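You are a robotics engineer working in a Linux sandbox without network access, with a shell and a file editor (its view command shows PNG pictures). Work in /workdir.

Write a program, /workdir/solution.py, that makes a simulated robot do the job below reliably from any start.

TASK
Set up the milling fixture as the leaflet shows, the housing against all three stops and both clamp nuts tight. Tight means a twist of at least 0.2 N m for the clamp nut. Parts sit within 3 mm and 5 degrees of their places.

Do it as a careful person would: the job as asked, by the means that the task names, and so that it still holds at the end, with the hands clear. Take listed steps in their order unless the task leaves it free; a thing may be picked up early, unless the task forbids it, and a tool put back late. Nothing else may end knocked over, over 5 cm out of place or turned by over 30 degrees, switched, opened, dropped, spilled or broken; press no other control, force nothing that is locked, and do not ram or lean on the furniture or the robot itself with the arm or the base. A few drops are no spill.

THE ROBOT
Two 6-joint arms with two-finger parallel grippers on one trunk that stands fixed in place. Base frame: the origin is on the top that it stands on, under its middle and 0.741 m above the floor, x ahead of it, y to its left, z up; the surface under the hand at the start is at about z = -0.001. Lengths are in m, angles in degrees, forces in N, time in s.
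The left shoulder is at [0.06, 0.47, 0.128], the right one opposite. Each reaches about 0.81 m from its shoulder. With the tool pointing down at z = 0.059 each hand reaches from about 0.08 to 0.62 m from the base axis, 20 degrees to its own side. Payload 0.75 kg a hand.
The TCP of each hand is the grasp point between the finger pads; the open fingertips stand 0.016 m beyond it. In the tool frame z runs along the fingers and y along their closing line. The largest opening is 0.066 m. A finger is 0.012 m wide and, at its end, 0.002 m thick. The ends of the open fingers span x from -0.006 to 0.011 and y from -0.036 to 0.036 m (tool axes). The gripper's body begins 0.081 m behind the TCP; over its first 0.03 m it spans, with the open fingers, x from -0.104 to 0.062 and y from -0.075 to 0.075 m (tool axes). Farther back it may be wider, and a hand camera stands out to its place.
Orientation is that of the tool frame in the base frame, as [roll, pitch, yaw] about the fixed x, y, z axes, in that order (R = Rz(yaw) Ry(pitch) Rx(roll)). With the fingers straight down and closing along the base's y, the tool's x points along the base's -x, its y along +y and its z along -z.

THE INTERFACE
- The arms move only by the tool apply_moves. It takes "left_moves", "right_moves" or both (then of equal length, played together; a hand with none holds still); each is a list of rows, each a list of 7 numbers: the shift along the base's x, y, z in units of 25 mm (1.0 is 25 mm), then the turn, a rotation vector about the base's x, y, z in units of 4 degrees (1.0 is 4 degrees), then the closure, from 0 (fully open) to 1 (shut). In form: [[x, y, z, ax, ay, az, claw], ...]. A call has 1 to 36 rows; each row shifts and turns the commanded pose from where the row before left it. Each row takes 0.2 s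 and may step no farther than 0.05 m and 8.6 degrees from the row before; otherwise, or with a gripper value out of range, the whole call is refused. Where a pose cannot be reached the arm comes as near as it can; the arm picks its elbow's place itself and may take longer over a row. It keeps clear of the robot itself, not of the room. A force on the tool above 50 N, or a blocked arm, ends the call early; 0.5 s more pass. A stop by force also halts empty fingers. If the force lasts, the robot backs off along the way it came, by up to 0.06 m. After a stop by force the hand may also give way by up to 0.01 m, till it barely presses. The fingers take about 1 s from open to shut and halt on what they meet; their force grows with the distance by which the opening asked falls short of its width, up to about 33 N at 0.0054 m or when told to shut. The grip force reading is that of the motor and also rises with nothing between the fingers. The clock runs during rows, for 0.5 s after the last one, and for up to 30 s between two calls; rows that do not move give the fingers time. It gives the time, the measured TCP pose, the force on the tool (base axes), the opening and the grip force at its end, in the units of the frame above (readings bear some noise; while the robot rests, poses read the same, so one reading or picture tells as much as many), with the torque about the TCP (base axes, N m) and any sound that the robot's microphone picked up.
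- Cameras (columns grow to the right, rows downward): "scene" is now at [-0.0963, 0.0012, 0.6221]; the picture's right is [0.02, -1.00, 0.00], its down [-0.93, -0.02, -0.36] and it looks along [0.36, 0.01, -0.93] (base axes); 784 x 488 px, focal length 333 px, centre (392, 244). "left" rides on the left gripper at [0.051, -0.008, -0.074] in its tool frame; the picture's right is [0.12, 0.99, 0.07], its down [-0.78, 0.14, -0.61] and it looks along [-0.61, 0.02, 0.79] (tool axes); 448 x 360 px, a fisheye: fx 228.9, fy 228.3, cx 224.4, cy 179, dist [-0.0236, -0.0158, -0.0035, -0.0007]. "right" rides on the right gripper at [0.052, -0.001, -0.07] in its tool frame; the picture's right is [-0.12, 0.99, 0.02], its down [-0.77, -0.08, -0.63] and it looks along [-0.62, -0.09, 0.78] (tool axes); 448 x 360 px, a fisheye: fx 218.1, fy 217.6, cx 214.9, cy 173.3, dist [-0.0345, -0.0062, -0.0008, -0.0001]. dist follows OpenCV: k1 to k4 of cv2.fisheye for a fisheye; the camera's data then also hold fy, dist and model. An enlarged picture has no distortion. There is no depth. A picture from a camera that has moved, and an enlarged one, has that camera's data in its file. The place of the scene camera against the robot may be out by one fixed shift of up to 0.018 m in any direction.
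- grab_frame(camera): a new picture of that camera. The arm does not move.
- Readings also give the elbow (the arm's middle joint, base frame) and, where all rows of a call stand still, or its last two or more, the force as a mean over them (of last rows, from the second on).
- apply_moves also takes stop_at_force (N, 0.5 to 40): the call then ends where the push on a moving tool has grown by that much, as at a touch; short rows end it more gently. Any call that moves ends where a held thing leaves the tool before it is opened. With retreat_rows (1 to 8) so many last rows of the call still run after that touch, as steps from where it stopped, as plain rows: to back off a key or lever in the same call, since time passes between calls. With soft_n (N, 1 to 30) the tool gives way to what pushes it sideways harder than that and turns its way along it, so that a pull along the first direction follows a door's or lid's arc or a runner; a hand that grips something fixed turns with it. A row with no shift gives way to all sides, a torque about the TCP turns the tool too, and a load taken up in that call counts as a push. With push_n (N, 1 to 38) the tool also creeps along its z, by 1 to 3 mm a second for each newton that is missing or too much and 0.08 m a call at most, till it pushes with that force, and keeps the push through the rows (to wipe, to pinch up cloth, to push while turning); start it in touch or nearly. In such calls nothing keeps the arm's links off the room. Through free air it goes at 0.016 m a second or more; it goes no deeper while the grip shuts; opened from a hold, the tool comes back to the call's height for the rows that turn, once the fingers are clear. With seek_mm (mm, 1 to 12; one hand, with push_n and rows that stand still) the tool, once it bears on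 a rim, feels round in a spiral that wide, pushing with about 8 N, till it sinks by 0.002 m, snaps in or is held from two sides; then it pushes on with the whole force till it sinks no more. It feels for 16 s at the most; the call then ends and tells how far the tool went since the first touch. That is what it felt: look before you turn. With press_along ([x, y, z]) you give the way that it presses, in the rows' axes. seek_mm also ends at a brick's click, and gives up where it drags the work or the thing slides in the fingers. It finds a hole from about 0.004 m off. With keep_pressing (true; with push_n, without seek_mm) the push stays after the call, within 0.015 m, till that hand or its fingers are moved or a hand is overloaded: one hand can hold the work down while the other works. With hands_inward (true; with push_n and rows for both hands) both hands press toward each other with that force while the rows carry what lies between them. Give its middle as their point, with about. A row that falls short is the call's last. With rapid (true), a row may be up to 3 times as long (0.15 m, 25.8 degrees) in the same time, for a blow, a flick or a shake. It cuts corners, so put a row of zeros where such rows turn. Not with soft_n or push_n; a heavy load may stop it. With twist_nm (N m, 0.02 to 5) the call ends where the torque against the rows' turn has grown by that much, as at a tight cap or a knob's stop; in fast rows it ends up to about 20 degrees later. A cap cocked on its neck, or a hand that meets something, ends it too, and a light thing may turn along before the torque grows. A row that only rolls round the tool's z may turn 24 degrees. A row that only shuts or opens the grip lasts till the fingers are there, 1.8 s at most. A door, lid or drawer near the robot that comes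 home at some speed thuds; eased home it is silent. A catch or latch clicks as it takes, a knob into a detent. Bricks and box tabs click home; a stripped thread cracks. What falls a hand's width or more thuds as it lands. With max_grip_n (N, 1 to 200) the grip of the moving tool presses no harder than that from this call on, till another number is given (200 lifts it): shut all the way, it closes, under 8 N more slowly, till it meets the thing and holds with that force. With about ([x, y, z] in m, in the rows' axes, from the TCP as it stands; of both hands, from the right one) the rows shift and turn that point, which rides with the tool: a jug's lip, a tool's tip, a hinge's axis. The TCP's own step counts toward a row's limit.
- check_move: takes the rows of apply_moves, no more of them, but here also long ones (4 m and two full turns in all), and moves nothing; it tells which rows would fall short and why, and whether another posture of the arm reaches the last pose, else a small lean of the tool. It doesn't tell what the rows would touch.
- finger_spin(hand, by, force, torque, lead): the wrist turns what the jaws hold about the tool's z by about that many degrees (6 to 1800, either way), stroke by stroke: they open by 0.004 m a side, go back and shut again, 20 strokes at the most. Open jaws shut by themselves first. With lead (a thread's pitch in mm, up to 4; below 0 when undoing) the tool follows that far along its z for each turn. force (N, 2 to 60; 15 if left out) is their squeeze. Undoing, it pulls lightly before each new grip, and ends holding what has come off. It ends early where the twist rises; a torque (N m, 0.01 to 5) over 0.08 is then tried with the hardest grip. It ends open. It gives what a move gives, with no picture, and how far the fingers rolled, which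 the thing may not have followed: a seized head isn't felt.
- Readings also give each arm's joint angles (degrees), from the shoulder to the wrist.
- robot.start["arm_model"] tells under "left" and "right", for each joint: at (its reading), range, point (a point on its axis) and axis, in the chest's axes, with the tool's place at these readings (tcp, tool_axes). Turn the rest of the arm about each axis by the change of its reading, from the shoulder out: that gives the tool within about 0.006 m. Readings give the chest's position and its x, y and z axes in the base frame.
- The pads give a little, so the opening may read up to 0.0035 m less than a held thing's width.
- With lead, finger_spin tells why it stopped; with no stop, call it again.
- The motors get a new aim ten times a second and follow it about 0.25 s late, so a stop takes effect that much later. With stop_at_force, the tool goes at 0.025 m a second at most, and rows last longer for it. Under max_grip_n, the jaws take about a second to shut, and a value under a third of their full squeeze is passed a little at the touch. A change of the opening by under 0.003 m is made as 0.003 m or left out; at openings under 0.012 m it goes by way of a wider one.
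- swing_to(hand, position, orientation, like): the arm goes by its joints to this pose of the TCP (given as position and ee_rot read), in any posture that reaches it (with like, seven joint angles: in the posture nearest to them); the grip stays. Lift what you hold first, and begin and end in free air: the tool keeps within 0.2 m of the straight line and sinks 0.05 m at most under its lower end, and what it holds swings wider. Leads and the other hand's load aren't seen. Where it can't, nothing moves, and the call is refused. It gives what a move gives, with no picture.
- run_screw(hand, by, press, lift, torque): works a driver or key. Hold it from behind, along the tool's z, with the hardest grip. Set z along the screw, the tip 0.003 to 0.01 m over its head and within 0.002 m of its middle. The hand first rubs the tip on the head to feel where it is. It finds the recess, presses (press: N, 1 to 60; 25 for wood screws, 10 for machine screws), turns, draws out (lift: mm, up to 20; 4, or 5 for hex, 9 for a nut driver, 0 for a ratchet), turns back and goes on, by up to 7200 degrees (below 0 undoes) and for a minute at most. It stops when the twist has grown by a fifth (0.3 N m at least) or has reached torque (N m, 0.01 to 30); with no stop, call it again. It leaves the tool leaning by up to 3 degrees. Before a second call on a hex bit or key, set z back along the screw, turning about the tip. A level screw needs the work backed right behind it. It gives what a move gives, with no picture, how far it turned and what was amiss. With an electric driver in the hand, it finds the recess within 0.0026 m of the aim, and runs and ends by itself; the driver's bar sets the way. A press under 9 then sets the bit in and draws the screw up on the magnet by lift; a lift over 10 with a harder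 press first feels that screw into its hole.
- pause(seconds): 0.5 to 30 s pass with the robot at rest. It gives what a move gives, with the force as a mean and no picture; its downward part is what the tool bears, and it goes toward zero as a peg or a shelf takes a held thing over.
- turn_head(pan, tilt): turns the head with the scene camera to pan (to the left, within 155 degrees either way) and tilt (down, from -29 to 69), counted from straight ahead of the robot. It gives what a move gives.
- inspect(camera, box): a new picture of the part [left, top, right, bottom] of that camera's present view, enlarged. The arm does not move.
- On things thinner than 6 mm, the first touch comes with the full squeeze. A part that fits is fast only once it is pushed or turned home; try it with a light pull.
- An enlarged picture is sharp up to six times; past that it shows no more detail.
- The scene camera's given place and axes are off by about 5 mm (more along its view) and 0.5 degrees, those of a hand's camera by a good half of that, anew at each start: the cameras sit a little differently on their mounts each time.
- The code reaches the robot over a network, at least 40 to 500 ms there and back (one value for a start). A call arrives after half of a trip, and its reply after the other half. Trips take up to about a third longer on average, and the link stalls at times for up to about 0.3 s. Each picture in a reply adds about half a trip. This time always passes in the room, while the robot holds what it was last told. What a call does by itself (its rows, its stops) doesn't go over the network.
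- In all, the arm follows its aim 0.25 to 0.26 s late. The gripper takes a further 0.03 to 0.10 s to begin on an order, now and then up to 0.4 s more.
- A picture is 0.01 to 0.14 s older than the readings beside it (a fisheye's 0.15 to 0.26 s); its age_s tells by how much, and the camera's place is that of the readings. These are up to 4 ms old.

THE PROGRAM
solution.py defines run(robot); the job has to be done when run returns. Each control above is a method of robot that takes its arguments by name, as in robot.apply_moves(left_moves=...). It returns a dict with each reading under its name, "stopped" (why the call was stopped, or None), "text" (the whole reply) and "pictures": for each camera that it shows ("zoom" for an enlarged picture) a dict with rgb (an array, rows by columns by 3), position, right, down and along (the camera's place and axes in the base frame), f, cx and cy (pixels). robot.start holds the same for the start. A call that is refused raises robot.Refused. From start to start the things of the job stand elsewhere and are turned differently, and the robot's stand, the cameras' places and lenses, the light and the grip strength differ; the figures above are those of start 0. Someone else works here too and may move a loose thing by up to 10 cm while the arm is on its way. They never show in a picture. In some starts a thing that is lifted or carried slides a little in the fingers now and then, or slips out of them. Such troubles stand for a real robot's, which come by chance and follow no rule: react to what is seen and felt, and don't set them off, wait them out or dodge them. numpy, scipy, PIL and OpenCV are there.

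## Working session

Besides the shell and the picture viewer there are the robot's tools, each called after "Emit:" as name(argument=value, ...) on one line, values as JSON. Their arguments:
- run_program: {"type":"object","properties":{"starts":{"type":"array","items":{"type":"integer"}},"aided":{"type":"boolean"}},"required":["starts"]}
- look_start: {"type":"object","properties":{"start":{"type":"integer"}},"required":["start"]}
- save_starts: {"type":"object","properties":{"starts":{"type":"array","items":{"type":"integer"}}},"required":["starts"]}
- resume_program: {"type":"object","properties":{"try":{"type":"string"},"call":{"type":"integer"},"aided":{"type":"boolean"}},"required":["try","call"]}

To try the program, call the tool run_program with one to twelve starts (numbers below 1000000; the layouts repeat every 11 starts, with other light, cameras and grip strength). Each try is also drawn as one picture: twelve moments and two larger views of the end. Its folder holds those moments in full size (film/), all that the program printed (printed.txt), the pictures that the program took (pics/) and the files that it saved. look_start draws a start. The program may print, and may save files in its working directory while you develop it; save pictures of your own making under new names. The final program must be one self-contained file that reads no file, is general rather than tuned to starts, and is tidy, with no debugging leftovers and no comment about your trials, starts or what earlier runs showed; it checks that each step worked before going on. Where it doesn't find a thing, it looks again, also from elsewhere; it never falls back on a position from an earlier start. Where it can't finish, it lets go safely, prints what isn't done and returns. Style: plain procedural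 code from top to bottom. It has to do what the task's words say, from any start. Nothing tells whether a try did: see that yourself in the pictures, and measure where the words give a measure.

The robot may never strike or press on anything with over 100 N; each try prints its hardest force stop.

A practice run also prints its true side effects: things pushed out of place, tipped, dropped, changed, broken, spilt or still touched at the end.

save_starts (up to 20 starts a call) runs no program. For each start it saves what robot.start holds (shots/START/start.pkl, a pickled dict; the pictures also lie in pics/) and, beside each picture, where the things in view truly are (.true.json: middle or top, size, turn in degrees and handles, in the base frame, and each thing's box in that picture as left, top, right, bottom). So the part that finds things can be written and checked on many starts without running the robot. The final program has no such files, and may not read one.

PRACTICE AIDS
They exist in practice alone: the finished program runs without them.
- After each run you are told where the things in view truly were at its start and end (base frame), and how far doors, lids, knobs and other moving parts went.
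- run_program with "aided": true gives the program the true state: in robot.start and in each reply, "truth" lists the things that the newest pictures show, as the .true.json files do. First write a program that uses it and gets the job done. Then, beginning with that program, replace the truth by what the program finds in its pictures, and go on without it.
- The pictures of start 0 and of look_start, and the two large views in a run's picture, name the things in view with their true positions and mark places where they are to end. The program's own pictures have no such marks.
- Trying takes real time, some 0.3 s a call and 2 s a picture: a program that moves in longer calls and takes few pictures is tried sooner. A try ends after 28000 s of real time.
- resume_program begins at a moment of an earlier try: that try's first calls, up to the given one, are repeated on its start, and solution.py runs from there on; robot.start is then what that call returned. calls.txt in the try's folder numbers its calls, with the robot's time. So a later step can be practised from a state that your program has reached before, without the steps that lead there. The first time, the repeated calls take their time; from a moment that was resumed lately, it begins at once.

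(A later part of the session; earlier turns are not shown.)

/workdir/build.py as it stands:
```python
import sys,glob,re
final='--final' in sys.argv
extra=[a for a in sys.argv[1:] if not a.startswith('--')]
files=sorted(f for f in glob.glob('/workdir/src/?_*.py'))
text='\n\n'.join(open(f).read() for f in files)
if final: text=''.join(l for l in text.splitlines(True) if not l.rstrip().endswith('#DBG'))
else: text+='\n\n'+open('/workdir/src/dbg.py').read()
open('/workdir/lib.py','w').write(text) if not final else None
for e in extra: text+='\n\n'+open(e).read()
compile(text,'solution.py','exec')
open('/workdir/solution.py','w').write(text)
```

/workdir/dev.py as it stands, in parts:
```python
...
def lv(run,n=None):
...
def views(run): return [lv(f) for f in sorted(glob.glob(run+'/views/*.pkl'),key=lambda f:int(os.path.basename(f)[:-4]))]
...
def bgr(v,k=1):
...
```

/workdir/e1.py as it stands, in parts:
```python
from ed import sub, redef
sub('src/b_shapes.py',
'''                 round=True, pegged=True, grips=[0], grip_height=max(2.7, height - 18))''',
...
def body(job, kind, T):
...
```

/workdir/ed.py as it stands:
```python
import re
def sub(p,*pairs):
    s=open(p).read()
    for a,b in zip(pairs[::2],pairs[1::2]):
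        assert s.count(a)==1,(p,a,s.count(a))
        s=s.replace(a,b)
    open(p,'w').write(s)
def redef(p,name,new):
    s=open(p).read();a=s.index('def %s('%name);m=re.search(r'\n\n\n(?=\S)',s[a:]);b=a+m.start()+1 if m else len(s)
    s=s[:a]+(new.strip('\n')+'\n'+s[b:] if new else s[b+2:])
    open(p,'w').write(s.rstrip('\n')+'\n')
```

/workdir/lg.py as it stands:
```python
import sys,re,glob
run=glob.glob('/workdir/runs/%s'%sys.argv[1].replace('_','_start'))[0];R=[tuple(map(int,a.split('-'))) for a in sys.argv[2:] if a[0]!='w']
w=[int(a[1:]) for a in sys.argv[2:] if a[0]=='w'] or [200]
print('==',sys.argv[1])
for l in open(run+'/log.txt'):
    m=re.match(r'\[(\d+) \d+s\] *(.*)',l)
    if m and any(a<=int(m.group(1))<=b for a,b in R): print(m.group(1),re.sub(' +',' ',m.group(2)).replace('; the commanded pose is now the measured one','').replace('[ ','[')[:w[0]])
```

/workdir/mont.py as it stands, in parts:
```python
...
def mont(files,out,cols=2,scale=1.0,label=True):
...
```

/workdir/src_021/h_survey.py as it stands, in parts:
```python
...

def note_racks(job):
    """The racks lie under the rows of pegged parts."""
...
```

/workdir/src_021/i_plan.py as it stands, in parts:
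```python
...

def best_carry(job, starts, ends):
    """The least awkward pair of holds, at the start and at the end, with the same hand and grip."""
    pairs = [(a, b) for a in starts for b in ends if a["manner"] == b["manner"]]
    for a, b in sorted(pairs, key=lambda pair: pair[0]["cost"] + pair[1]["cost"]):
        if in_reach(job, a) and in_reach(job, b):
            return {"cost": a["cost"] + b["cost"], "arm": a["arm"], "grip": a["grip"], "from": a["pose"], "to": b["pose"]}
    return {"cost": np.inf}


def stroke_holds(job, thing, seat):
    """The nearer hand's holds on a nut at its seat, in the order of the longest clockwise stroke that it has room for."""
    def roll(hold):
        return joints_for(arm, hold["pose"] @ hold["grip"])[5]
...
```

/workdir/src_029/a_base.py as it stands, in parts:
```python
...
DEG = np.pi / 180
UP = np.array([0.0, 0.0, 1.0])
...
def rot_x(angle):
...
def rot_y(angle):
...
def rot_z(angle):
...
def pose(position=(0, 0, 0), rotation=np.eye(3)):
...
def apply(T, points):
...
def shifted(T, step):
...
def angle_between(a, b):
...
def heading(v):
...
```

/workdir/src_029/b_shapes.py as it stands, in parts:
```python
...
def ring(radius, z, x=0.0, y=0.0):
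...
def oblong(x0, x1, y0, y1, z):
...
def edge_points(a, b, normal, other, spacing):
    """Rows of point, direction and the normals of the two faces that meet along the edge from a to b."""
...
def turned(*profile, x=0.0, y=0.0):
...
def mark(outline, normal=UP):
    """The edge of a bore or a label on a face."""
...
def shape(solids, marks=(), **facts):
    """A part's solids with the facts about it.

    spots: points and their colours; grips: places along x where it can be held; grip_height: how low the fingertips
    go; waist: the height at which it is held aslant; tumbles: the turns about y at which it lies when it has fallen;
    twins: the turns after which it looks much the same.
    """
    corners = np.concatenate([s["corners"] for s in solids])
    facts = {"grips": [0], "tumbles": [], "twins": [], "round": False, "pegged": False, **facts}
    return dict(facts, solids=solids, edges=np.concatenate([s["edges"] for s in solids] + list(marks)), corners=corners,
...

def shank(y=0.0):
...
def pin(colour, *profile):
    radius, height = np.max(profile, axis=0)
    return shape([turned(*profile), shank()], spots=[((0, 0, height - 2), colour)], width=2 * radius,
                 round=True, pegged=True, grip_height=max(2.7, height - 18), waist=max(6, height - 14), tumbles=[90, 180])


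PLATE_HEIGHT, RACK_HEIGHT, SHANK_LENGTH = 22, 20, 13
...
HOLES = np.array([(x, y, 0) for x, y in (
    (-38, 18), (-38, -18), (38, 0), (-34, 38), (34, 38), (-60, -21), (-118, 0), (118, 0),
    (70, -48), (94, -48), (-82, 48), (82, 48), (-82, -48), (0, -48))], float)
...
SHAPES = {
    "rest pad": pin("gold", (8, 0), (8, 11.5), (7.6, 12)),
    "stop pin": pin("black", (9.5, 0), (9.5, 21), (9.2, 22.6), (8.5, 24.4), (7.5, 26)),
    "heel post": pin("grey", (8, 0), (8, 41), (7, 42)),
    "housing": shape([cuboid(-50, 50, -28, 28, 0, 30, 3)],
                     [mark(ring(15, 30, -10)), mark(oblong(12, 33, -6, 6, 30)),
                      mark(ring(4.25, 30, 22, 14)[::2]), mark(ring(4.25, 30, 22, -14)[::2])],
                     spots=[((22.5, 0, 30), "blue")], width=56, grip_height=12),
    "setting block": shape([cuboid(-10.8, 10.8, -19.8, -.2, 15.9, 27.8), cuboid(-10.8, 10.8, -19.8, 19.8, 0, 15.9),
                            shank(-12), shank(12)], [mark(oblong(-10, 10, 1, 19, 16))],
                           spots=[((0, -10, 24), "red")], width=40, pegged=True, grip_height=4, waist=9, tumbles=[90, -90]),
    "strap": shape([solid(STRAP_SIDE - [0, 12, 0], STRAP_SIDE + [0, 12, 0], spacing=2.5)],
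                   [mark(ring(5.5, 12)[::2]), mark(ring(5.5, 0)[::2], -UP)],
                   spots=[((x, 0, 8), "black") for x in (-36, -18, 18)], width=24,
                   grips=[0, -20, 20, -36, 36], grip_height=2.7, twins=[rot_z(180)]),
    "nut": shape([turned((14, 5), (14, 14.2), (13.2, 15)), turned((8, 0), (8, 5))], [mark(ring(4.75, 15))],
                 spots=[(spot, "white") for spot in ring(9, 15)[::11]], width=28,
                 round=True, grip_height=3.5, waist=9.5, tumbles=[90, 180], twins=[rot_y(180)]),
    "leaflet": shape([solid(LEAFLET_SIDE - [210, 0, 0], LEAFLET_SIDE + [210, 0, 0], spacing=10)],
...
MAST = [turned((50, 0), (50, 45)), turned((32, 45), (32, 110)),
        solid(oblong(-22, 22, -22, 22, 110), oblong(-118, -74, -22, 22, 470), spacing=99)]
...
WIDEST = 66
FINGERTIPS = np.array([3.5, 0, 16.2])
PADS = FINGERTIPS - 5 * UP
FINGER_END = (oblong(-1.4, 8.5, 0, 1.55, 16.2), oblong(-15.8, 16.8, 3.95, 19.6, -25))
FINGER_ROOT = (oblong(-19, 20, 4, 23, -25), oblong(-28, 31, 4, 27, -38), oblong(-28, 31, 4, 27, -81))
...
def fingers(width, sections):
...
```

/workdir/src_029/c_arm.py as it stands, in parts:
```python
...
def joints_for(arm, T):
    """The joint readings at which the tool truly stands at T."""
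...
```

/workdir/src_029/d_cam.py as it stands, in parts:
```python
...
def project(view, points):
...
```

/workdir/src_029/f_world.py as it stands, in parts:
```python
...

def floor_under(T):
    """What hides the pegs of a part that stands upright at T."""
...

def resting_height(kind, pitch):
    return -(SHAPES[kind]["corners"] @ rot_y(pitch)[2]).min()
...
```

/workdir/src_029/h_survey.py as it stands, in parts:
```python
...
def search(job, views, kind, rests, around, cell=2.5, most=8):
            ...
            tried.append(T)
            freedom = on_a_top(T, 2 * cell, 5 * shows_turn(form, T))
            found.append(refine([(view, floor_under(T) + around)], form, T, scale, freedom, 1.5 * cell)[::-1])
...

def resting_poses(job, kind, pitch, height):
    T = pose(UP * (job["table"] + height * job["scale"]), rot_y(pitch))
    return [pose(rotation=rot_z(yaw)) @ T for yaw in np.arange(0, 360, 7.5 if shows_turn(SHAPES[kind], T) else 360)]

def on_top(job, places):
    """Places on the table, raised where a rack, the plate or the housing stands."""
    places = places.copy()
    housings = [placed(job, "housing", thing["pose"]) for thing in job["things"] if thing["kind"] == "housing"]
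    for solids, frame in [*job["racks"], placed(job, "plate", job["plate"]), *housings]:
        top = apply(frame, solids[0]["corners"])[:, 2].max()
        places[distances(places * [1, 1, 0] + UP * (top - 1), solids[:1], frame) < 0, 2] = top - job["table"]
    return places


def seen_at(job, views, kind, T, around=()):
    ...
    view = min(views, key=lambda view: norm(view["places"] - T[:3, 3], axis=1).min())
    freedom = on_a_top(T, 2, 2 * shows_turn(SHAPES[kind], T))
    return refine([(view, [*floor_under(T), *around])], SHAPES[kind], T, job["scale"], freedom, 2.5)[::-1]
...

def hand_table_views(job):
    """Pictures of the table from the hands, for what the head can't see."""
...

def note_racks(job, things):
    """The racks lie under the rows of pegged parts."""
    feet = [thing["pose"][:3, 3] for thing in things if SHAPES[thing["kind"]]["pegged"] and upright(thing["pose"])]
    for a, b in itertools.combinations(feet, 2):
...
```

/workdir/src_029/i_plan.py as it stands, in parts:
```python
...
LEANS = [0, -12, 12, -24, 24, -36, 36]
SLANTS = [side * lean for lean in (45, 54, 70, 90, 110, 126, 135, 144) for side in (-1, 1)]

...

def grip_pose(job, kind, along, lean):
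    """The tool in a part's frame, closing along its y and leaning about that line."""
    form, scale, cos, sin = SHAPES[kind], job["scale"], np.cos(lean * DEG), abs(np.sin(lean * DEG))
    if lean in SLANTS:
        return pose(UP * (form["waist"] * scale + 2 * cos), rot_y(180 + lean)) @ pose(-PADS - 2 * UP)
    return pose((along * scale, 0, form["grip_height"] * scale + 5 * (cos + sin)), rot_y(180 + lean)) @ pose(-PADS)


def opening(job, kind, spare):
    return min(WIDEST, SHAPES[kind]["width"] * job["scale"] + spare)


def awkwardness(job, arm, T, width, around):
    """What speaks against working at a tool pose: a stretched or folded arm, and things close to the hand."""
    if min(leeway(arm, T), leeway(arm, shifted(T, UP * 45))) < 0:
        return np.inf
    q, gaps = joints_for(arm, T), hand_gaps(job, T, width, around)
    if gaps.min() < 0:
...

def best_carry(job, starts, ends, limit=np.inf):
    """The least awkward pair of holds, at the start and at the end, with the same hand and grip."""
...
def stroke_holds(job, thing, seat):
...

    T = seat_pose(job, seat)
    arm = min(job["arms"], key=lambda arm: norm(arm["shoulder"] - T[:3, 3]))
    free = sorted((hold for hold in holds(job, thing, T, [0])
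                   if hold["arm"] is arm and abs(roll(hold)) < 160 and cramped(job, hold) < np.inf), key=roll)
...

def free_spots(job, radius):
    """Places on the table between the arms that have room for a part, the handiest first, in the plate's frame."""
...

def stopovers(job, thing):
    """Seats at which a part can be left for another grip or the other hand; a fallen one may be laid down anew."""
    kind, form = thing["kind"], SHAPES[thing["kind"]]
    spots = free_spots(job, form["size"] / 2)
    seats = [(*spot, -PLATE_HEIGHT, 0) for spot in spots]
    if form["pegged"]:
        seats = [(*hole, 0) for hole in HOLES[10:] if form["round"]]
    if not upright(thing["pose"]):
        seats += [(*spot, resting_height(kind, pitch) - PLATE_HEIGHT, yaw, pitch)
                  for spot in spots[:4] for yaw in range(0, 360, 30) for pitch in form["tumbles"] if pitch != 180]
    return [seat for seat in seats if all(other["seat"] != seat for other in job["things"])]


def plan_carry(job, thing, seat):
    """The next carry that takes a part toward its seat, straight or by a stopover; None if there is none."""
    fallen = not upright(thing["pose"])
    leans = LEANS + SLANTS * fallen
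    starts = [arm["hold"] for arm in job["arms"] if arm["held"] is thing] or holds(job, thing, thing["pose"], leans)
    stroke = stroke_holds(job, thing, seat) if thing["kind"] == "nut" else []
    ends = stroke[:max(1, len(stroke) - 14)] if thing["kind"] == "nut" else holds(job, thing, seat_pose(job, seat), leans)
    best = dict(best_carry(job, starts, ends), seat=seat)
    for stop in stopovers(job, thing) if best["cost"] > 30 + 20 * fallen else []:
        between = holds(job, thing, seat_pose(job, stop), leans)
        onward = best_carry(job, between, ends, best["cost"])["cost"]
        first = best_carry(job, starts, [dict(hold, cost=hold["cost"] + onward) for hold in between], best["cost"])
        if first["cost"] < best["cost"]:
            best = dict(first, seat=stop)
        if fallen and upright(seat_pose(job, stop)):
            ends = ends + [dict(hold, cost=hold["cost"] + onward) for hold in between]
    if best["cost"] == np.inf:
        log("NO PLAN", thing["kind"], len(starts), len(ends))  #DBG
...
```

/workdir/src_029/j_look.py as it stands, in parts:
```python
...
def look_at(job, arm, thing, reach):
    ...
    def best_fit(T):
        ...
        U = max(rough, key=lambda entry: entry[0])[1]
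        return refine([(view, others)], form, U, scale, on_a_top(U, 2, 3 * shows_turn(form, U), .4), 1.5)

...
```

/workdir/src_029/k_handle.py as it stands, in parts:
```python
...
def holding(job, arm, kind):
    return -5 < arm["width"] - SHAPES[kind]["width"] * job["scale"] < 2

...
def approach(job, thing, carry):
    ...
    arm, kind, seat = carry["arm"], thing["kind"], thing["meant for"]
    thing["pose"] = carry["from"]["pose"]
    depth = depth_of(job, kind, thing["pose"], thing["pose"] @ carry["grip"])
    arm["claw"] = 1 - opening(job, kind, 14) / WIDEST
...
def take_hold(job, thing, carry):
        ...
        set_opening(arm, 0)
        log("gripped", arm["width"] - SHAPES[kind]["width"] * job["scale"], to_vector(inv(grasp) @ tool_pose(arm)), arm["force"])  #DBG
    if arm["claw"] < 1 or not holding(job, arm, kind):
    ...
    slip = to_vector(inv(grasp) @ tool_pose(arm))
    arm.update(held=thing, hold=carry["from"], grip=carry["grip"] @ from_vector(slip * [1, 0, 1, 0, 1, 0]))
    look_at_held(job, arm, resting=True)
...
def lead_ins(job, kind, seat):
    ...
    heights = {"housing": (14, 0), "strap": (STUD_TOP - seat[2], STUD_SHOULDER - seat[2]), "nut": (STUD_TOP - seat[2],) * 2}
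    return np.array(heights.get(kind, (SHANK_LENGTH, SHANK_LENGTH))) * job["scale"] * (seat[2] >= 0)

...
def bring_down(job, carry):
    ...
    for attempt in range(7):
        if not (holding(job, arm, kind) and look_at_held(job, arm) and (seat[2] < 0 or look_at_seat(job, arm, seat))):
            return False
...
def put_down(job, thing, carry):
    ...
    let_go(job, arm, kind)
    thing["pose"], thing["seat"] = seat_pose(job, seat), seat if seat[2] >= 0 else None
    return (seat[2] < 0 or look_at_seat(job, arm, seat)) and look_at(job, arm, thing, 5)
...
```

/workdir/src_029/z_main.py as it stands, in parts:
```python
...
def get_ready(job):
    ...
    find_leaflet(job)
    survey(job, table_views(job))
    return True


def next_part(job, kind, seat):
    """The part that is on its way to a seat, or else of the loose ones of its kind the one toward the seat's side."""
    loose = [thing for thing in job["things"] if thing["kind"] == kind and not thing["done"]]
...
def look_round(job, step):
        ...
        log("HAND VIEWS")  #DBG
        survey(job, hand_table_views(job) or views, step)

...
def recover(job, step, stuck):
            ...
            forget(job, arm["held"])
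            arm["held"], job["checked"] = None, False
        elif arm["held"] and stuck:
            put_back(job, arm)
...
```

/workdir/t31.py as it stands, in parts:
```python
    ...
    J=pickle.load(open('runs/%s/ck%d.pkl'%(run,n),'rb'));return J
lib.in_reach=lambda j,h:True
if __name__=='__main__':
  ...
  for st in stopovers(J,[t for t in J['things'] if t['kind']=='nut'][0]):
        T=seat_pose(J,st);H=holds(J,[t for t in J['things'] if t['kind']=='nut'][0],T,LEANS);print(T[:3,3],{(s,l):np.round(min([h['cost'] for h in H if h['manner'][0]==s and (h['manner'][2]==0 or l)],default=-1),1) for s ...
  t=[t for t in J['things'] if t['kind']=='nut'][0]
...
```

View /workdir/v/a.png

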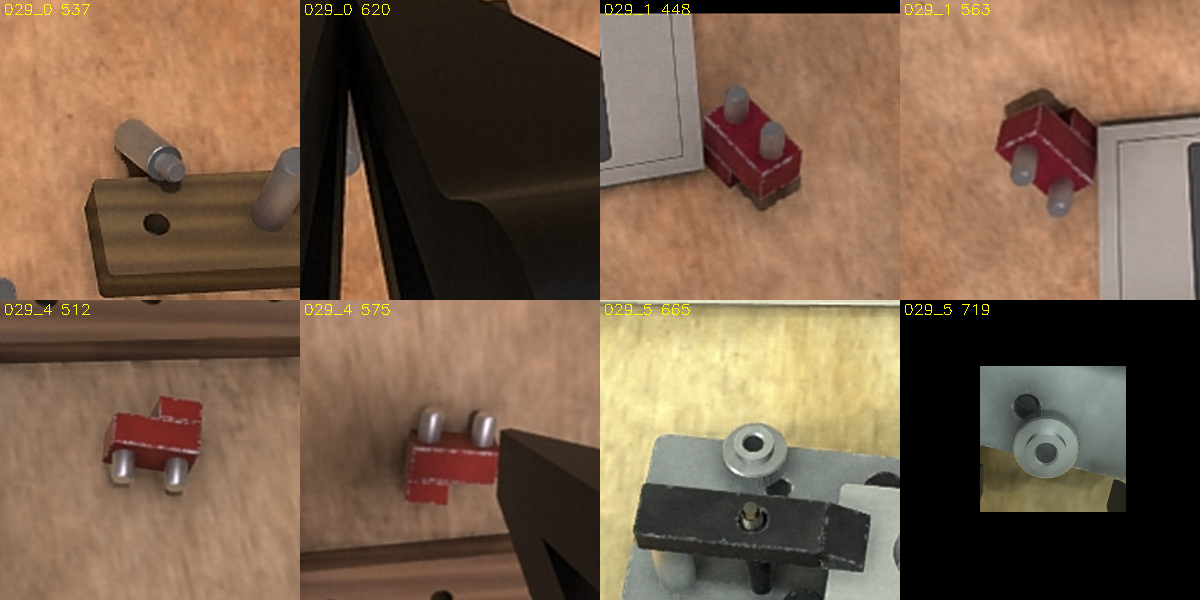

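```bash
cd /workdir && rm -rf src_029 && cp -r src src_029; grep -n 'width"\]\|opening(\|holding(\|seat\[2\]\|resting_\|tumbles\|let_go(' src/?_*.py | grep -v '^src/[cdg]_' | cut -c1-60 | wc -l; grep -h "left the tool" runs/0{19,2[0-9]}_*/log.txt | cut -c1-90; python3 lg.py 029_3 622-700 w150 | grep -v "survey\|checkpoint\|from the head"
```

```text
45
[917 1300s] STOP left stopped in row 5 (left hand): the held thing left the tool; the comm
[734 1213s] STOP right stopped in row 1 (right hand): the held thing left the tool; the co
[744 1240s] STOP right stopped in row 5 (right hand): the held thing left the tool; the co
[891 1440s] STOP right stopped in row 5 (right hand): the held thing left the tool; the co
[902 1467s] STOP right stopped in row 6 (right hand): the held thing left the tool; the co
[911 1487s] STOP right stopped in row 14 (right hand): the held thing left the tool; the c
[918 1504s] STOP right stopped in row 12 (right hand): the held thing left the tool; the c
[926 1527s] STOP right stopped in row 13 (right hand): the held thing left the tool; the c
[932 1548s] STOP right stopped in row 12 (right hand): the held thing left the tool; the c
[940 1568s] STOP right stopped in row 9 (right hand): the held thing left the tool; the co
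[949 1588s] STOP right stopped in row 12 (right hand): the held thing left the tool; the c
[959 1611s] STOP right stopped in row 9 (right hand): the held thing left the tool; the co
[841 1164s] STOP left stopped in row 6 (left hand): the held thing left the tool; the comm
[849 1179s] STOP left stopped in row 6 (left hand): the held thing left the tool; the comm
[858 1192s] STOP left stopped in row 6 (left hand): the held thing left the tool; the comm
[865 1204s] STOP left stopped in row 4 (left hand): the held thing left the tool; the comm
[873 1218s] STOP left stopped in row 6 (left hand): the held thing left the tool; the comm
[888 1238s] STOP left stopped in row 6 (left hand): the held thing left the tool; the comm
[124 142s] STOP left stopped in row 4 (left hand): the held thing left the tool; the comma
[687 800s] STOP right stopped in row 7 (right hand): the held thing left the tool; the com
[489 527s] STOP right stopped in row 1 (right hand): the held thing left the tool; the com
[349 481s] STOP left stopped in row 3 (left hand): the held thing left the tool; the comma
== 029_3
622 DROP HOOK strap
622 TROUBLE strap [(False, 29.3), (True, 0.0)]
632 plan strap [119.76 -274.95 -2.88] -> [82 0 42 180] ('right', 0, 0, 0) cost 3.90 [72. 0. 136. 0. 45. -18.] [69. 23. 92. 0. 66. -37.]
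635 look strap 0.60 [0.23 -0.15 -0.05] -0.55 TRUE[-5. -0.4 -0.9] tilt 180/0.0
637 look strap 0.63 [0.02 0.09 -0.03] -0.07 TRUE[-5. -0.5 -0.9] tilt 180/0.0
637 TWIN 0.71
637 TROUBLE strap [(False, 29.3), (False, 37.1)]
648 plan strap [120.04 -274.87 -3.12] -> [82 0 42 180] ('right', 0, 0, 0) cost 5.45 [72. -1. 138. 0. 45. 162.] [69. 23. 92. 0. 66. -37.]
651 look strap 0.58 [-0.04 -1.64 -0. ] 0.09 TRUE[-5. 0. -0.7] tilt 180/0.0
653 look strap 0.54 [-0.07 0.11 -0.04] 0.01 TRUE[-4.9 -0.1 -0.7] tilt 180/0.0
653 TWIN 0.67
653 TROUBLE strap [(False, 29.3), (False, 37.1)]
664 plan strap [119.93 -275.44 -3.3 ] -> [82 0 42 180] ('right', 0, 0, 0) cost 10.23 [72. 0. 137. 0. 44. -18.] [69. 23. 92. 0. 66. -37.]
667 look strap 0.61 [0.12 0.62 0.04] -0.10 TRUE[-5. -0.7 -0.6] tilt 180/0.0
667 TWIN 0.71
667 TROUBLE strap [(False, 29.3), (False, 37.1)]
678 plan strap [120.1 -274.77 -3.33] -> [82 0 42 180] ('right', -20, -12, 180) cost 11.04 [76. 12. 125. -3. 57. -12.] [63. 14. 106. 11. 53. 131.]
681 look strap 0.62 [-0.22 -1.06 0.06] -0.15 TRUE[-4.9 -0.7 -0.6] tilt 180/0.0
683 look strap 0.62 [0.14 0.09 -0.01] 0.04 TRUE[-5. -0.7 -0.6] tilt 180/0.0
683 TWIN 0.70
683 TROUBLE strap [(False, 29.3), (False, 37.1)]
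694 plan strap [120.06 -275.21 -3.1 ] -> [82 0 42 180] ('right', -20, 24, 0) cost 12.07 [76. 14. 125. -5. 66. -11.] [74. 34. 79. -11. 89. -29.]
697 look strap 0.63 [-0.23 0.2 0.04] -0.05 TRUE[-4.8 -0.5 -0.8] tilt 180/0.0
699 look strap 0.64 [0.03 0.06 0.03] 0.01 TRUE[-4.8 -0.6 -0.8] tilt 180/0.0
699 . settled 0 [0.42 0.52] -1.29 tilt [-0.19 -0.3 0.25]
```

```bash
cd /workdir && cat > t35.py <<'E'
from t31 import *
import re
lib.log=lib.trace=lambda *a:None
ims=[]
for d in sorted(glob.glob('runs/024_start*'))+['runs/029_start3']:
    ns=[int(l.split()[0][1:]) for l in open(d+'/log.txt') if '] look strap' in l]
    ns=[635,637,651,653,681,683] if '029' in d else ns[:2]
    for n in ns:
        v=lv(d,n);J=v['job'];s=J['scale'];form=SHAPES['strap']
        t=min([t for t in J['things'] if t['kind']=='strap'],key=lambda t:norm(project(v,t['pose'][:3,3])-224))
        others=[(fingers(v['width'],[FINGER_END,FINGER_ROOT]),v['tool'])];m=form['middle']*s;out=[]
        for R in (np.eye(3),rot_z(180),rot_x(180),rot_y(180)):
            T=t['pose']@pose(m,R)@pose(-m)
            T,sc=refine([(v,others)],form,T,s,on_a_top(T,2,3,.4),3);out.append(sc)
        print(d[-2:],n,np.array(out),end=' | ')
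        if n==ns[1]: ims.append(bgr(v,.55))
    print()
mont(ims,'v/a.png',4)
E
python3 t35.py
```

```text
14 466 [0.78 0.58 0.77 0.68] | 14 468 [0.79 0.55 0.74 0.67] | 
15 508 [0.54 0.48 0.61 0.48] | 15 510 [0.57 0.47 0.6  0.5 ] | 
16 467 [0.66 0.53 0.71 0.57] | 16 469 [0.66 0.49 0.65 0.56] | 
17 458 [0.68 0.49 0.67 0.57] | 17 460 [0.65 0.46 0.56 0.54] | 
18 516 [0.03 0.03 0.02 0.03] | 18 530 [0.78 0.56 0.74 0.68] | 
19 438 [0.56 0.48 0.63 0.49] | 19 440 [0.63 0.47 0.62 0.51] | 
20 471 [0.7  0.55 0.68 0.67] | 20 473 [0.74 0.56 0.71 0.67] | 
21 446 [0.66 0.55 0.71 0.6 ] | 21 448 [0.72 0.52 0.67 0.64] | 
22 459 [0.64 0.52 0.7  0.55] | 22 461 [0.69 0.52 0.68 0.62] | 
23 451 [0.7  0.41 0.48 0.56] | 23 453 [0.72 0.49 0.58 0.61] | 
24 478 [0.61 0.5  0.69 0.53] | 24 480 [0.74 0.5  0.7  0.63] | 
t3 635 [0.6  0.66 0.73 0.7 ] | t3 637 [0.58 0.71 0.73 0.74] | t3 651 [0.58 0.67 0.61 0.76] | t3 653 [0.57 0.74 0.67 0.79] | t3 681 [0.61 0.67 0.72 0.74] | t3 683 [0.63 0.7  0.75 0.82] | 
```

View /workdir/v/a.png

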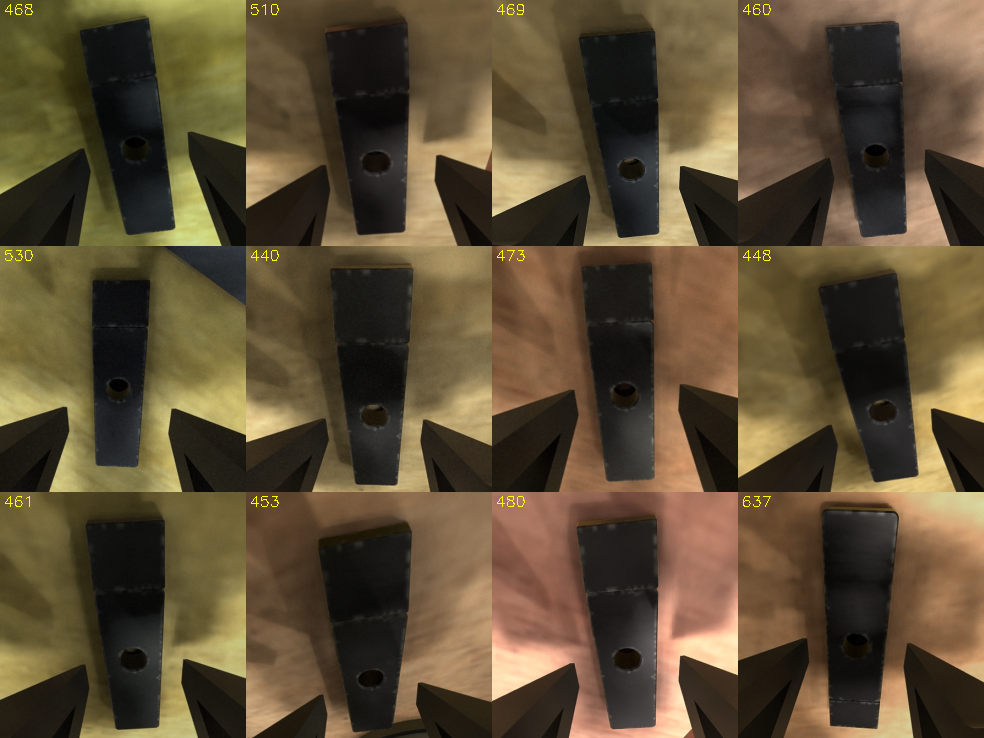

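```bash
cd /workdir && python3 - <<'E'
s=open('t35.py').read()
s=s.replace("for R in (np.eye(3),rot_z(180),rot_x(180),rot_y(180)):","for R in (np.eye(3),rot_z(180)):")
s=s.replace(";out.append(sc)",""";out.append(refine([(v,others)],dict(form,edges=np.array(edge_points(np.array([29,-11,12]),np.array([29,11,12]),UP,0*UP,.5))),T,s,np.eye(6)[:,:1],1.5)[1])""")
open('t35.py','w').write(s)
E
python3 t35.py
```

```text
14 466 [0.66 0.03] | 14 468 [0.46 0.05] | 
15 508 [0.32 0.01] | 15 510 [0.44 0.02] | 
16 467 [0.48 0.01] | 16 469 [0.5  0.03] | 
17 458 [0.47 0.03] | 17 460 [0.55 0.04] | 
18 516 [0.02 0.03] | 18 530 [0.77 0.07] | 
19 438 [0.41 0.05] | 19 440 [0.48 0.04] | 
20 471 [0.43 0.04] | 20 473 [0.5  0.04] | 
21 446 [0.5 0. ] | 21 448 [0.42 0.01] | 
22 459 [0.53 0.04] | 22 461 [0.48 0.03] | 
23 451 [0.54 0.05] | 23 453 [0.58 0.04] | 
24 478 [0.55 0.01] | 24 480 [0.6  0.01] | 
t3 635 [0.78 0.03] | t3 637 [0.8  0.08] | t3 651 [0.03 0.88] | t3 653 [0.05 0.88] | t3 681 [0.03 0.77] | t3 683 [0.02 0.85] | 
```

```bash
cd /workdir && python3 - <<'E'
from ed import *
sub('src/b_shapes.py','mark(ring(5.5, 0)[::2], -UP)]','mark(ring(5.5, 0)[::2], -UP), mark(oblong(29, 29, -12, 12, 0)[1:3], -UP)[::2]]')
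import re
s=open('t35.py').read()
s=s.replace("for R in (np.eye(3),rot_z(180)):","for R in (np.eye(3),rot_z(180),rot_x(180),rot_y(180)):")
s=re.sub(r";out.append\(refine.*",";out.append(sc)",s)
s=s.replace("else ns[:2]","else ns[:5]").replace("print(d[-2:],n,np.array(out),end=' | ')","print((100*(np.array(out[1:])-out[0])).round().astype(int),end=' ')")
open('t35.py','w').write(s)
E
python3 build.py; python3 t35.py
```

```text
[-21  -7 -16] [-24 -10 -18] [-14  -5  -9] [ 0 -5 -7] [-12  -7 -18] 
[ -5   3 -10] [-11  -1 -13] [-13  -6 -11] [-17  -5 -15] [-21  -6 -15] 
[-13  -1 -15] [-16  -5 -15] [-18 -10 -13] [-20  -8 -17] [-27 -12 -20] 
[-19  -7 -17] [-19 -13 -16] [-16 -11 -12] [-19 -13 -21] [-18 -11 -19] 
[0 0 0] [-22  -9 -16] [-20  -8 -15] [-14  -9  -9] [ -5  -7 -12] 
[ -8   3 -11] [-16  -5 -16] [-18 -11 -14] [-15 -10 -14] [-19 -12 -21] 
[-14  -8  -9] [-18  -9 -13] [-14 -14 -14] [-13  -6  -9] [-19  -7 -13] 
[-11   0 -11] [-20 -10 -15] [-19 -10 -14] [ -7  -7 -11] [-13  -5 -16] 
[-12   0 -14] [-16  -6 -13] [-16  -7 -12] [-19  -8 -17] [-20  -9 -15] 
[-29 -25 -19] [-23 -17 -17] [-17 -12 -14] [-23 -18 -24] [-25 -11 -19] 
[-11   3 -13] [-24 -10 -17] [-12   2 -14] [-23 -11 -17] [-15  -7 -10] 
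[6 9 4] [12 12  9] [ 9 -3 11] [16  3 15] [ 6  4 12] [ 7  5 15] 
```

```bash
cd /workdir && python3 - <<'E'
from ed import *
import re
B,F,H,I,J,K,L,Z=('src/%s.py'%n for n in 'b_shapes f_world h_survey i_plan j_look k_handle l_nut z_main'.split())
sub(B,'mark(ring(5.5, 0)[::2], -UP), mark(oblong(29, 29, -12, 12, 0)[1:3], -UP)[::2]]','mark(ring(5.5, 0)[::2], -UP)]',
'''    spots: points and their colours; grips: places along x where it can be held; grip_height: how low the fingertips
    go; waist: the height at which it is held aslant; tumbles: the turns about y at which it lies when it has fallen;
    twins: the turns after which it looks much the same.
''','''    spots: points and their colours; grips: places along x where it is held across y; grip_height: how low the
    fingertips go; twins: turns after which it looks much the same. For a part that has fallen, tumbles: the turns about
    y and z at which it lies or leans; waist: the height at which it is held; crosswise: turns to its other grips.
''','"twins": [], "round"','"twins": [], "crosswise": [], "round"',
'''    return shape([turned(*profile), shank()], spots=[((0, 0, height - 2), colour)], width=2 * radius,
                 round=True, pegged=True, grip_height=max(2.7, height - 18), waist=max(6, height - 14), tumbles=[90, 180])
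''','''    return shape([turned(*profile), shank()], spots=[((0, 0, height - 2), colour)], round=True, pegged=True,
                 grip_height=max(2.7, height - 18), waist=max(6, height - 14), crosswise=[rot_x(90), rot_x(-90)],
                 tumbles=[(90, 0), (180, 0), (62, 0), (118, 0), (140, 0)])
''','    radius, height = np.max(profile, axis=0)\n','    height = profile[-1][1]\n',
'"blue")], width=56, grip_height=12','"blue")], grip_height=12',
'''"red")], width=40, pegged=True, grip_height=4, waist=9, tumbles=[90, -90]),''',
'''"red")], pegged=True, grip_height=4, waist=9, crosswise=[rot_z(90)],
                           tumbles=[(90, 0), (90, 90), (90, 180), (90, 270), (180, 0), (149, 270)]),''',
'''(-36, -18, 18)], width=24,
                   grips=[0, -20, 20, -36, 36], grip_height=2.7, twins=[rot_z(180)]),''',
'''(-36, -18, 18)], grips=[0, -20, 20, -36, 36], grip_height=2.7,
                   twins=[rot_z(180)], waist=6, crosswise=[rot_x(90)], tumbles=[(90, 90), (90, 180), (90, 270)]),''',
'''ring(9, 15)[::11]], width=28,
                 round=True, grip_height=3.5, waist=9.5, tumbles=[90, 180], twins=[rot_y(180)]),''',
'''ring(9, 15)[::11]], round=True, grip_height=3.5, twins=[rot_y(180)],
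                 waist=9.5, crosswise=[rot_x(90), rot_x(-90)], tumbles=[(90, 0), (180, 0)]),''')
redef(F,'seat_pose','''
def tumbled(pitch=0, spin=0):
    return rot_y(pitch) @ rot_z(spin)


def seat_pose(job, seat):
    """A seat is a place in the plate's frame with a turn about z; one on the table also tells the part's tumble."""
    return job["plate"] @ pose(np.array(seat[:3]) * job["scale"], rot_z(seat[3]) @ tumbled(*seat[4:]))


def on_the_table(seat):
    return len(seat) > 4
''')
redef(F,'resting_height','''
def resting_height(kind, tumble):
    return -(SHAPES[kind]["corners"] @ tumbled(*tumble)[2]).min()
''')
sub(F,'''def floor_under(T):''','''def resting_freedom(form, T, spread, turn, height=0.0):
    """The freedom of a part at rest; the slope of one that leans is open too."""
    leaning = np.abs(T[2, :3]).max() < .98
    return on_a_top(T, spread, turn * shows_turn(form, T), height + leaning, 6 * leaning)


def floor_under(T):''')
sub(H,'freedom = on_a_top(T, 2 * cell, 5 * shows_turn(form, T))','freedom = resting_freedom(form, T, 2 * cell, 5)',
'freedom = on_a_top(T, 2, 2 * shows_turn(SHAPES[kind], T))','freedom = resting_freedom(SHAPES[kind], T, 2, 2)',
'''def resting_poses(job, kind, pitch, height):
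    T = pose(UP * (job["table"] + height * job["scale"]), rot_y(pitch))''','''def resting_poses(job, kind, tumble, height):
    T = pose(UP * (job["table"] + height * job["scale"]), tumbled(*tumble))''',
'''def on_top(job, places):
    """Places on the table, raised where a rack, the plate or the housing stands."""
    places = places.copy()
''','''def on_top(job, view, lowest=0):
    """A view whose places are raised where a rack, the plate or the housing stands."""
    places = view["places"] + UP * lowest * job["scale"]
''','''= top - job["table"]
    return places
''','''= top - job["table"]
    return dict(view, places=places)
''')
redef(H,'survey','''
def sightings(job, views, kind, step):
    """Pairs of score and pose for the parts of a kind. Once a step is in hand they may have fallen, or be in its seat."""
    form, around = SHAPES[kind], [body for body in bodies(job, racks=False) if body[0] is not MAST]
    if not step:
        return search(job, views, kind, resting_poses(job, kind, (), form["pegged"] * RACK_HEIGHT), around)
    raised = [on_top(job, view, resting_height(kind, ())) for view in views]
    finds = search(job, raised, kind, resting_poses(job, kind, (), 0), around)
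    raised = [on_top(job, view) for view in views]
    for tumble in form["tumbles"]:
        rests = resting_poses(job, kind, tumble, resting_height(kind, tumble))
        finds += [(score - (.08 if tumble[0] % 90 else .03), T) for score, T in search(job, raised, kind, rests, around)]
    for height in {"strap": (0, 10), "nut": (0, -3, -6)}.get(kind, [0]) if step[0] == kind else []:
        finds.append(seen_at(job, views, kind, shifted(seat_pose(job, step[1]), UP * height), around))
    return finds


def survey(job, views, step=None):
    """Add the lacking parts to the known things, the clearest first."""
    found = []
    for kind in lacking(job):
        for score, T in sightings(job, views, kind, step):
            doubts = sum(norm((T - U)[:3, 3]) < 8 and T[:3, 2] @ U[:3, 2] > .9 for U in job["doubted"])
            found.append((score - .1 * doubts, kind, T))
    for score, kind, T in sorted(found, key=lambda entry: -entry[0]):
        free = all(distances([middle_of(job, kind, T)], *placed(job, thing["kind"], thing["pose"])) > 3 for thing in job["things"])
        if free and score > .25: trace("survey", kind, score, T[:3, 3], heading(T[:, 1]) - 90, "up", T[2, :3], kind in lacking(job), versus(job, kind, T))  #DBG
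        if score > .3 and kind in lacking(job) and free:
            job["things"].append({"kind": kind, "pose": T, "seat": None, "done": False, "meant for": step and step[1]})
''')
sub(H,'def note_racks(job, things):','def note_racks(job):',
'for thing in things if SHAPES[thing["kind"]]["pegged"] and upright(thing["pose"])]','for thing in job["things"] if SHAPES[thing["kind"]]["pegged"]]')
sub(Z,'''    survey(job, table_views(job))
''','''    survey(job, table_views(job))
    if lacking(job):
        log("HAND VIEWS at first", lacking(job))  #DBG
        survey(job, hand_table_views(job))
    note_racks(job)
''','''            arm["held"], job["checked"] = None, False
''','''            arm["held"], arm["claw"], job["checked"] = None, 0.0, False
''','hand_table_views(job) or views','hand_table_views(job)')
sub(J,'on_a_top(U, 2, 3 * shows_turn(form, U), .4)','resting_freedom(form, U, 2, 3, .4)')
sub(I,'SLANTS = [side * lean for lean in (45, 54, 70, 90, 110, 126, 135, 144) for side in (-1, 1)]',
 'SLANTS = [side * lean for lean in (45, 54, 72, 90, 108, 126, 135, 144, 162) for side in (-1, 1)] + [180]')
redef(I,'grip_pose','''
def grip_pose(job, kind, along, lean):
    """The tool in an upright part's frame, closing along its y and leaning about that line."""
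    height = SHAPES[kind]["grip_height"] * job["scale"] + 5 * (np.cos(lean * DEG) + abs(np.sin(lean * DEG)))
    return pose((along * job["scale"], 0, height), rot_y(180 + lean)) @ pose(-PADS)


def grips_on(job, kind, fallen):
    """The tool's poses in a part's frame. A fallen part may be taken from all round its waist, and crosswise too."""
    form = SHAPES[kind]
    grips = [grip_pose(job, kind, along, lean) for along in form["grips"] for lean in LEANS]
    turns = [rot_y(180 + lean) for lean in SLANTS]
    turns += [turn @ rot_y(lean) for turn in form["crosswise"] for lean in ([0] if form["round"] else LEANS + SLANTS)]
    for turn in turns if fallen else []:
        grips.append(pose(UP * (form["waist"] * job["scale"] - 2 * turn[2, 2]), turn) @ pose(-PADS - 2 * UP))
    return grips + [grip @ pose(2 * FINGERTIPS * [1, 0, 0], rot_z(180)) for grip in grips if not form["round"]]
''')
redef(I,'opening','''
def opening(span, spare):
    return min(WIDEST, span + spare)
''')
redef(I,'holds','''
def holds(job, thing, seat, grips):
    """The ways in which either hand can hold a part at a seat or, with no seat given, where it is."""
    form, T, ways = SHAPES[thing["kind"]], seat_pose(job, seat) if seat else thing["pose"], []
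    around = [body for body in bodies(job, thing) if body[0] is MAST or norm((body[1] - T)[:2, 3]) < 400]
    spins = [T @ pose(rotation=rot_z(spin)) for spin in range(0, 360, 15 if form["round"] else 360)]
    for arm, (number, grip), held in itertools.product(job["arms"], enumerate(grips), spins):
        tool = held @ grip
        if abs(tool[2, 1]) > .3 or tool[2, 2] > -.55:
            continue
        span = np.ptp(form["corners"] @ grip[:3, 1]) * job["scale"]
        cost = (awkwardness(job, arm, tool, opening(span, 12), around) + (angle_between(tool[:3, 2], -UP) / 22) ** 2
                + (tool[2, 1] / .12) ** 2 + (apply(grip, PADS)[0] / 12) ** 2)
        if cost < np.inf:
            ways.append({"cost": cost, "arm": arm, "seat": seat, "pose": held, "grip": grip, "span": span,
                         "manner": (arm["side"], number)})
    return ways
''')
sub(I,'''    T = seat_pose(job, seat)
    arm = min(job["arms"], key=lambda arm: norm(arm["shoulder"] - T[:3, 3]))
    free = sorted((hold for hold in holds(job, thing, T, [0])''','''    arm = min(job["arms"], key=lambda arm: norm(arm["shoulder"] - seat_pose(job, seat)[:3, 3]))
    free = sorted((hold for hold in holds(job, thing, seat, [grip_pose(job, "nut", 0, 0)])''')
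redef(I,'best_carry','''
def best_carry(job, starts, ends):
    """The least awkward pair of holds, at the start and at the end, with the same hand and grip."""
    pairs = [(a["cost"] + b["cost"], a, b) for a in starts for b in ends if a["manner"] == b["manner"]]
    best = {"cost": np.inf}
    for cost, a, b in sorted(pairs, key=lambda pair: pair[0]):
        for hold in (a, b):
            cost += cramped(job, hold) if cost < best["cost"] else 0
        if cost < best["cost"]:
            best = {"cost": cost, "arm": a["arm"], "grip": a["grip"], "seat": b["seat"], "from": a, "to": b}
    return best
''')
redef(I,'free_spots','''
def free_spots(job, thing, y):
    """A few places on the table near the given y that have room for a part, in the plate's frame."""
    spots = ground((60, y - 160), (380, y + 161), 12) + UP * (job["table"] + 5)
    rim = (spots[:, None] + np.r_[ring(SHAPES[thing["kind"]]["size"] / 2, 0)[::2], [[0, 0, 0]]]).reshape(-1, 3)
    room = np.min([distances(rim, *body) for body in bodies(job, thing)], axis=0).reshape(len(spots), -1).min(1)
    drawback = np.abs(spots[:, 1] - y) / 8 + np.abs(spots[:, 0] - 200) / 20 - room
    chosen = []
    for spot in spots[room > 0][np.argsort(drawback[room > 0])]:
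        if len(chosen) < 4 and all(norm(spot - other) > 45 for other in chosen):
            chosen.append(spot)
    return [apply(inv(job["plate"]), spot)[:2] / job["scale"] for spot in chosen]
''')
redef(I,'stopovers','''
def stopovers(job, thing):
    """Seats at which a part can be left for another grip or the other hand; a fallen one may be laid down anew."""
    kind, form = thing["kind"], SHAPES[thing["kind"]]
    seats = [(*hole, 0) for hole in HOLES[10:] if form["round"] and form["pegged"]]
    spots, tumbles = free_spots(job, thing, 0), [(0, 0)]
    if not upright(thing["pose"]):
        spots += free_spots(job, thing, 190 * np.sign(thing["pose"][1, 3]))
        tumbles += [tumble for tumble in form["tumbles"] if tumble[0] % 90 == 0]
    for spot, tumble in itertools.product(spots, tumbles):
        yaws = range(0, 360, 45 if shows_turn(form, tumbled(*tumble)) else 360)
        seats += [(*spot, resting_height(kind, tumble) - PLATE_HEIGHT, yaw, *tumble) for yaw in yaws]
    return [seat for seat in seats if all(other["seat"] != seat for other in job["things"])]


def by_stopovers(job, thing, grips, ends):
    """The holds at all stopovers, each with the cost of the best way on from there to one of the ends."""
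    stops = {seat: holds(job, thing, seat, grips) for seat in stopovers(job, thing)}
    between = []
    for _ in range(3):
        togo = {hold["manner"]: hold["cost"] for hold in sorted(ends + between, key=lambda hold: -hold["cost"])}
        between = []
        for seat, ways in stops.items():
            onward = min((hold["cost"] + togo.get(hold["manner"], np.inf) for hold in ways), default=np.inf)
            on_its_pegs = SHAPES[thing["kind"]]["pegged"] and seat[4:] == (0, 0)
            between += [dict(hold, cost=hold["cost"] + onward + 5 + 20 * on_its_pegs) for hold in ways]
    return between
''')
redef(I,'plan_carry','''
def plan_carry(job, thing, seat):
    """The next carry that takes a part toward its seat, straight or by stopovers; None if there is none."""
    grips = grips_on(job, thing["kind"], not upright(thing["pose"]))
    starts = [arm["hold"] for arm in job["arms"] if arm["held"] is thing] or holds(job, thing, None, grips)
    stroke = stroke_holds(job, thing, seat) if thing["kind"] == "nut" else []
    ends = stroke[:max(1, len(stroke) - 14)] if thing["kind"] == "nut" else holds(job, thing, seat, grips)
    best = best_carry(job, starts, ends)
    if starts and best["cost"] > 30:
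        best = best_carry(job, starts, ends + by_stopovers(job, thing, grips, ends))
    if best["cost"] == np.inf:
        log("NO PLAN", thing["kind"], len(starts), len(ends), thing["pose"][:3, 3], "up", thing["pose"][2, :3])  #DBG
        return None
    back = inv(seat_pose(job, best["seat"]))
    log("plan", thing["kind"], thing["pose"][:3, 3].round(), "up", thing["pose"][2, :3].round(1), "->", np.round(best["seat"]), best["from"]["manner"], "lean %.0f" % angle_between(best["grip"][:3, 2], -UP), "span %.0f" % best["from"]["span"], "cost", best["cost"], *[joints_for(best["arm"], best[k]["pose"] @ best["grip"]).round() for k in ("from", "to")])  #DBG
    return dict(best, spin=back @ best["to"]["pose"], stroke=[back @ hold["pose"] for hold in stroke])
''')
for p in (K,L,Z):
    s=open(p).read()
    s=re.sub(r'holding\(job, arm, (kind|"nut"|thing\["kind"\]|arm\["held"\]\["kind"\])\)','holding(arm)',s)
    s=re.sub(r'opening\(job, (kind|"nut"|"housing"), ','opening(arm["hold"]["span"], ',s)
    s=s.replace('seat[2] < 0','on_the_table(seat)')
    open(p,'w').write(s)
sub(K,'return -5 < arm["width"] - SHAPES[kind]["width"] * job["scale"] < 2','return -5 < arm["width"] - arm["hold"]["span"] < 2',
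'arm["width"] - SHAPES[kind]["width"] * job["scale"], to','arm["width"] - arm["hold"]["span"], to',
'''    thing["pose"] = carry["from"]["pose"]
''','''    arm["hold"], thing["pose"] = carry["from"], carry["from"]["pose"]
''','held=thing, hold=carry["from"], grip','held=thing, grip','(seat[2] >= 0)','(not on_the_table(seat))','seat if seat[2] >= 0 else None','None if on_the_table(seat) else seat')
E
python3 build.py && python3 chk.py
cat > t36.py <<'E'
# offline re-survey + plan at a checkpoint after a drop: t36.py run_start ck firstview
from t31 import *
import time
lib.versus=lambda *a:''
for a in sys.argv[1:]:
    r,n,v0=a.split(':');run='%s_start%s'%tuple(r.split('_'));J=ck(run,int(n));step=open_steps(J)[0];it=iter(range(int(v0),int(v0)+6))
    lib.scene_view=lambda *a:lv('runs/'+run,next(it))
    J['things']=[t for t in J['things'] if t['done'] or t['kind']!=step[0]]
    print('==',a);t0=time.time();survey(J,table_views(J),step);t1=time.time()
    for t in J['things']:
        if t['kind']==step[0] and not t['done'] and not upright(t['pose']):
            for i in range(5):
                c=plan_carry(J,t,step[1])
                if not c or c['seat']==step[1]: break
                t['pose']=seat_pose(J,c['seat'])
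    print('times',t1-t0,time.time()-t1)
E
for s in 0 1 4 5; do grep -h "DROP HOOK\|from the head\|checkpoint" runs/029_start$s/log.txt | grep -A3 "DROP HOOK" | tail -4 | cut -c1-40 | tr '\n' ' '; echo; done
```

```text
solid shadows {'sides'}
cuboid shadows {'z0', 'z1'}
restore shadows {'run'}
final_report unused {'score'}
unused globals {'_'}
long lines [1017, 1497, 1831, 1854, 1858, 1862, 1871, 1885, 1887, 1890, 1892]
[530 720s] DROP HOOK heel post [532 724s] plate from the head 0.80 [0.0 [538 724s] checkpoint 538 [546 747s] plate from the head 0.80 [ 0. 
[441 471s] DROP HOOK setting block [443 476s] plate from the head 0.75 [ 0. [449 476s] checkpoint 449 [457 496s] plate from the head 0.75 [ 0. 
[505 566s] DROP HOOK setting block [507 571s] plate from the head 0.73 [-0. [513 571s] checkpoint 513 [514 571s] plate from the head 0.73 [-0. 
[658 860s] DROP HOOK nut [660 866s] plate from the head 0.66 [-0. [666 866s] checkpoint 666 [674 880s] checkpoint 674 
```

```bash
cd /workdir && python3 t36.py 029_0:538:533 029_1:449:444 029_4:513:508 029_5:666:661 2>&1 | sed -E 's/([0-9]\.[0-9]{2})[0-9]+/\1/g' | tr -s ' ' | awk '/^survey/{if(++c>4)next} /^==/{c=0} 1' | cut -c1-200
```

```text
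== 029_0:538:533
survey heel post 0.57 [ 308.02 -232.95 18.03] 0.0 up [0. 0. 1.] True 
survey heel post 0.36 [ 356.9 -180.67 8.28] -163.72 up [-0.85 -0.01 0.52] True 
survey heel post 0.28 [214.05 -13.8 85.1 ] -173.43 up [-0.87 -0.01 -0.5 ] False 
survey heel post 0.27 [197.68 -11.08 67.55] -263.57 up [-1. 0. 0.] False 
Traceback (most recent call last):
 File "/workdir/t36.py", line 13, in <module>
 c=plan_carry(J,t,step[1])
 File "/workdir/lib.py", line 1281, in plan_carry
 best = best_carry(job, starts, ends)
 File "/workdir/lib.py", line 1217, in best_carry
 cost += cramped(job, hold) if cost < best["cost"] else 0
 ~~~~~~~^^^^^^^^^^^
 File "/workdir/lib.py", line 1205, in cramped
 short = arm["robot"].check_move(**{arm["side"] + "_moves": rows})["text"].split("(")[0]
 ^^^^^^^^^^^^^^^^^^^^^^^
AttributeError: 'int' object has no attribute 'check_move'
```

```bash
cd /workdir && sed -i 's/lib.in_reach=lambda j,h:True/lib.cramped=lambda j,h:0/' t31.py && cat > t37.py <<'E'
from t31 import *
J=ck('029_start0',538);v=lv('runs/029_start0',537);s=J['scale'];form=SHAPES['heel post'];best=[]
for yaw in range(0,360,10):
  for p in (118,140):
    T=pose((342,-186,18),rot_z(yaw)@rot_y(p))@pose(-form['middle']*s)
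    best.append(refine([(v,[])],form,T,s,resting_freedom(form,T,5,5),3.7)[::-1]+(yaw,p))
best.sort(key=lambda b:-b[0])
for sc,T,y,p in best[:3]: print(sc,y,p,T[:3,3],T[:3,2])
T=best[0][1]
for z in (40,30,20,10,0,-8): print(z,tints(v,apply(T,[[0,0,z*s]]))-J['grey'])
first=[x for x in views('runs/029_start0')[:40] if 'side' not in x and x['f']==v['f'] and x['cx']==v['cx'] and x['cy']==v['cy']][0]
d=np.abs(cv2.blur(v['tone']-first['tone'],(5,5))).max(2);print(np.percentile(d,[10,50,75,90]))
mont([bgr(v,.7),cv2.resize(np.dstack([np.clip(d*600,0,255).astype('u1')]*3),None,fx=.7,fy=.7)],'v/a.png',2)
E
python3 t37.py
```

```text
0.6616329629076987 20 118 [ 330.71 -189.53   24.5 ] [ 0.79  0.17 -0.59]
0.6523365597851122 10 118 [ 330.63 -189.45   24.55] [ 0.79  0.17 -0.59]
0.4694972641058569 10 140 [ 330.47 -185.87   28.58] [ 0.75  0.08 -0.65]
40 [[0.07 0.15 0.15]]
30 [[0.04 0.14 0.14]]
20 [[0.02 0.14 0.13]]
10 [[-0.06  0.02 -0.01]]
0 [[0.01 0.05 0.03]]
-8 [[-0.    0.05  0.03]]
[0.   0.01 0.04 0.22]
```

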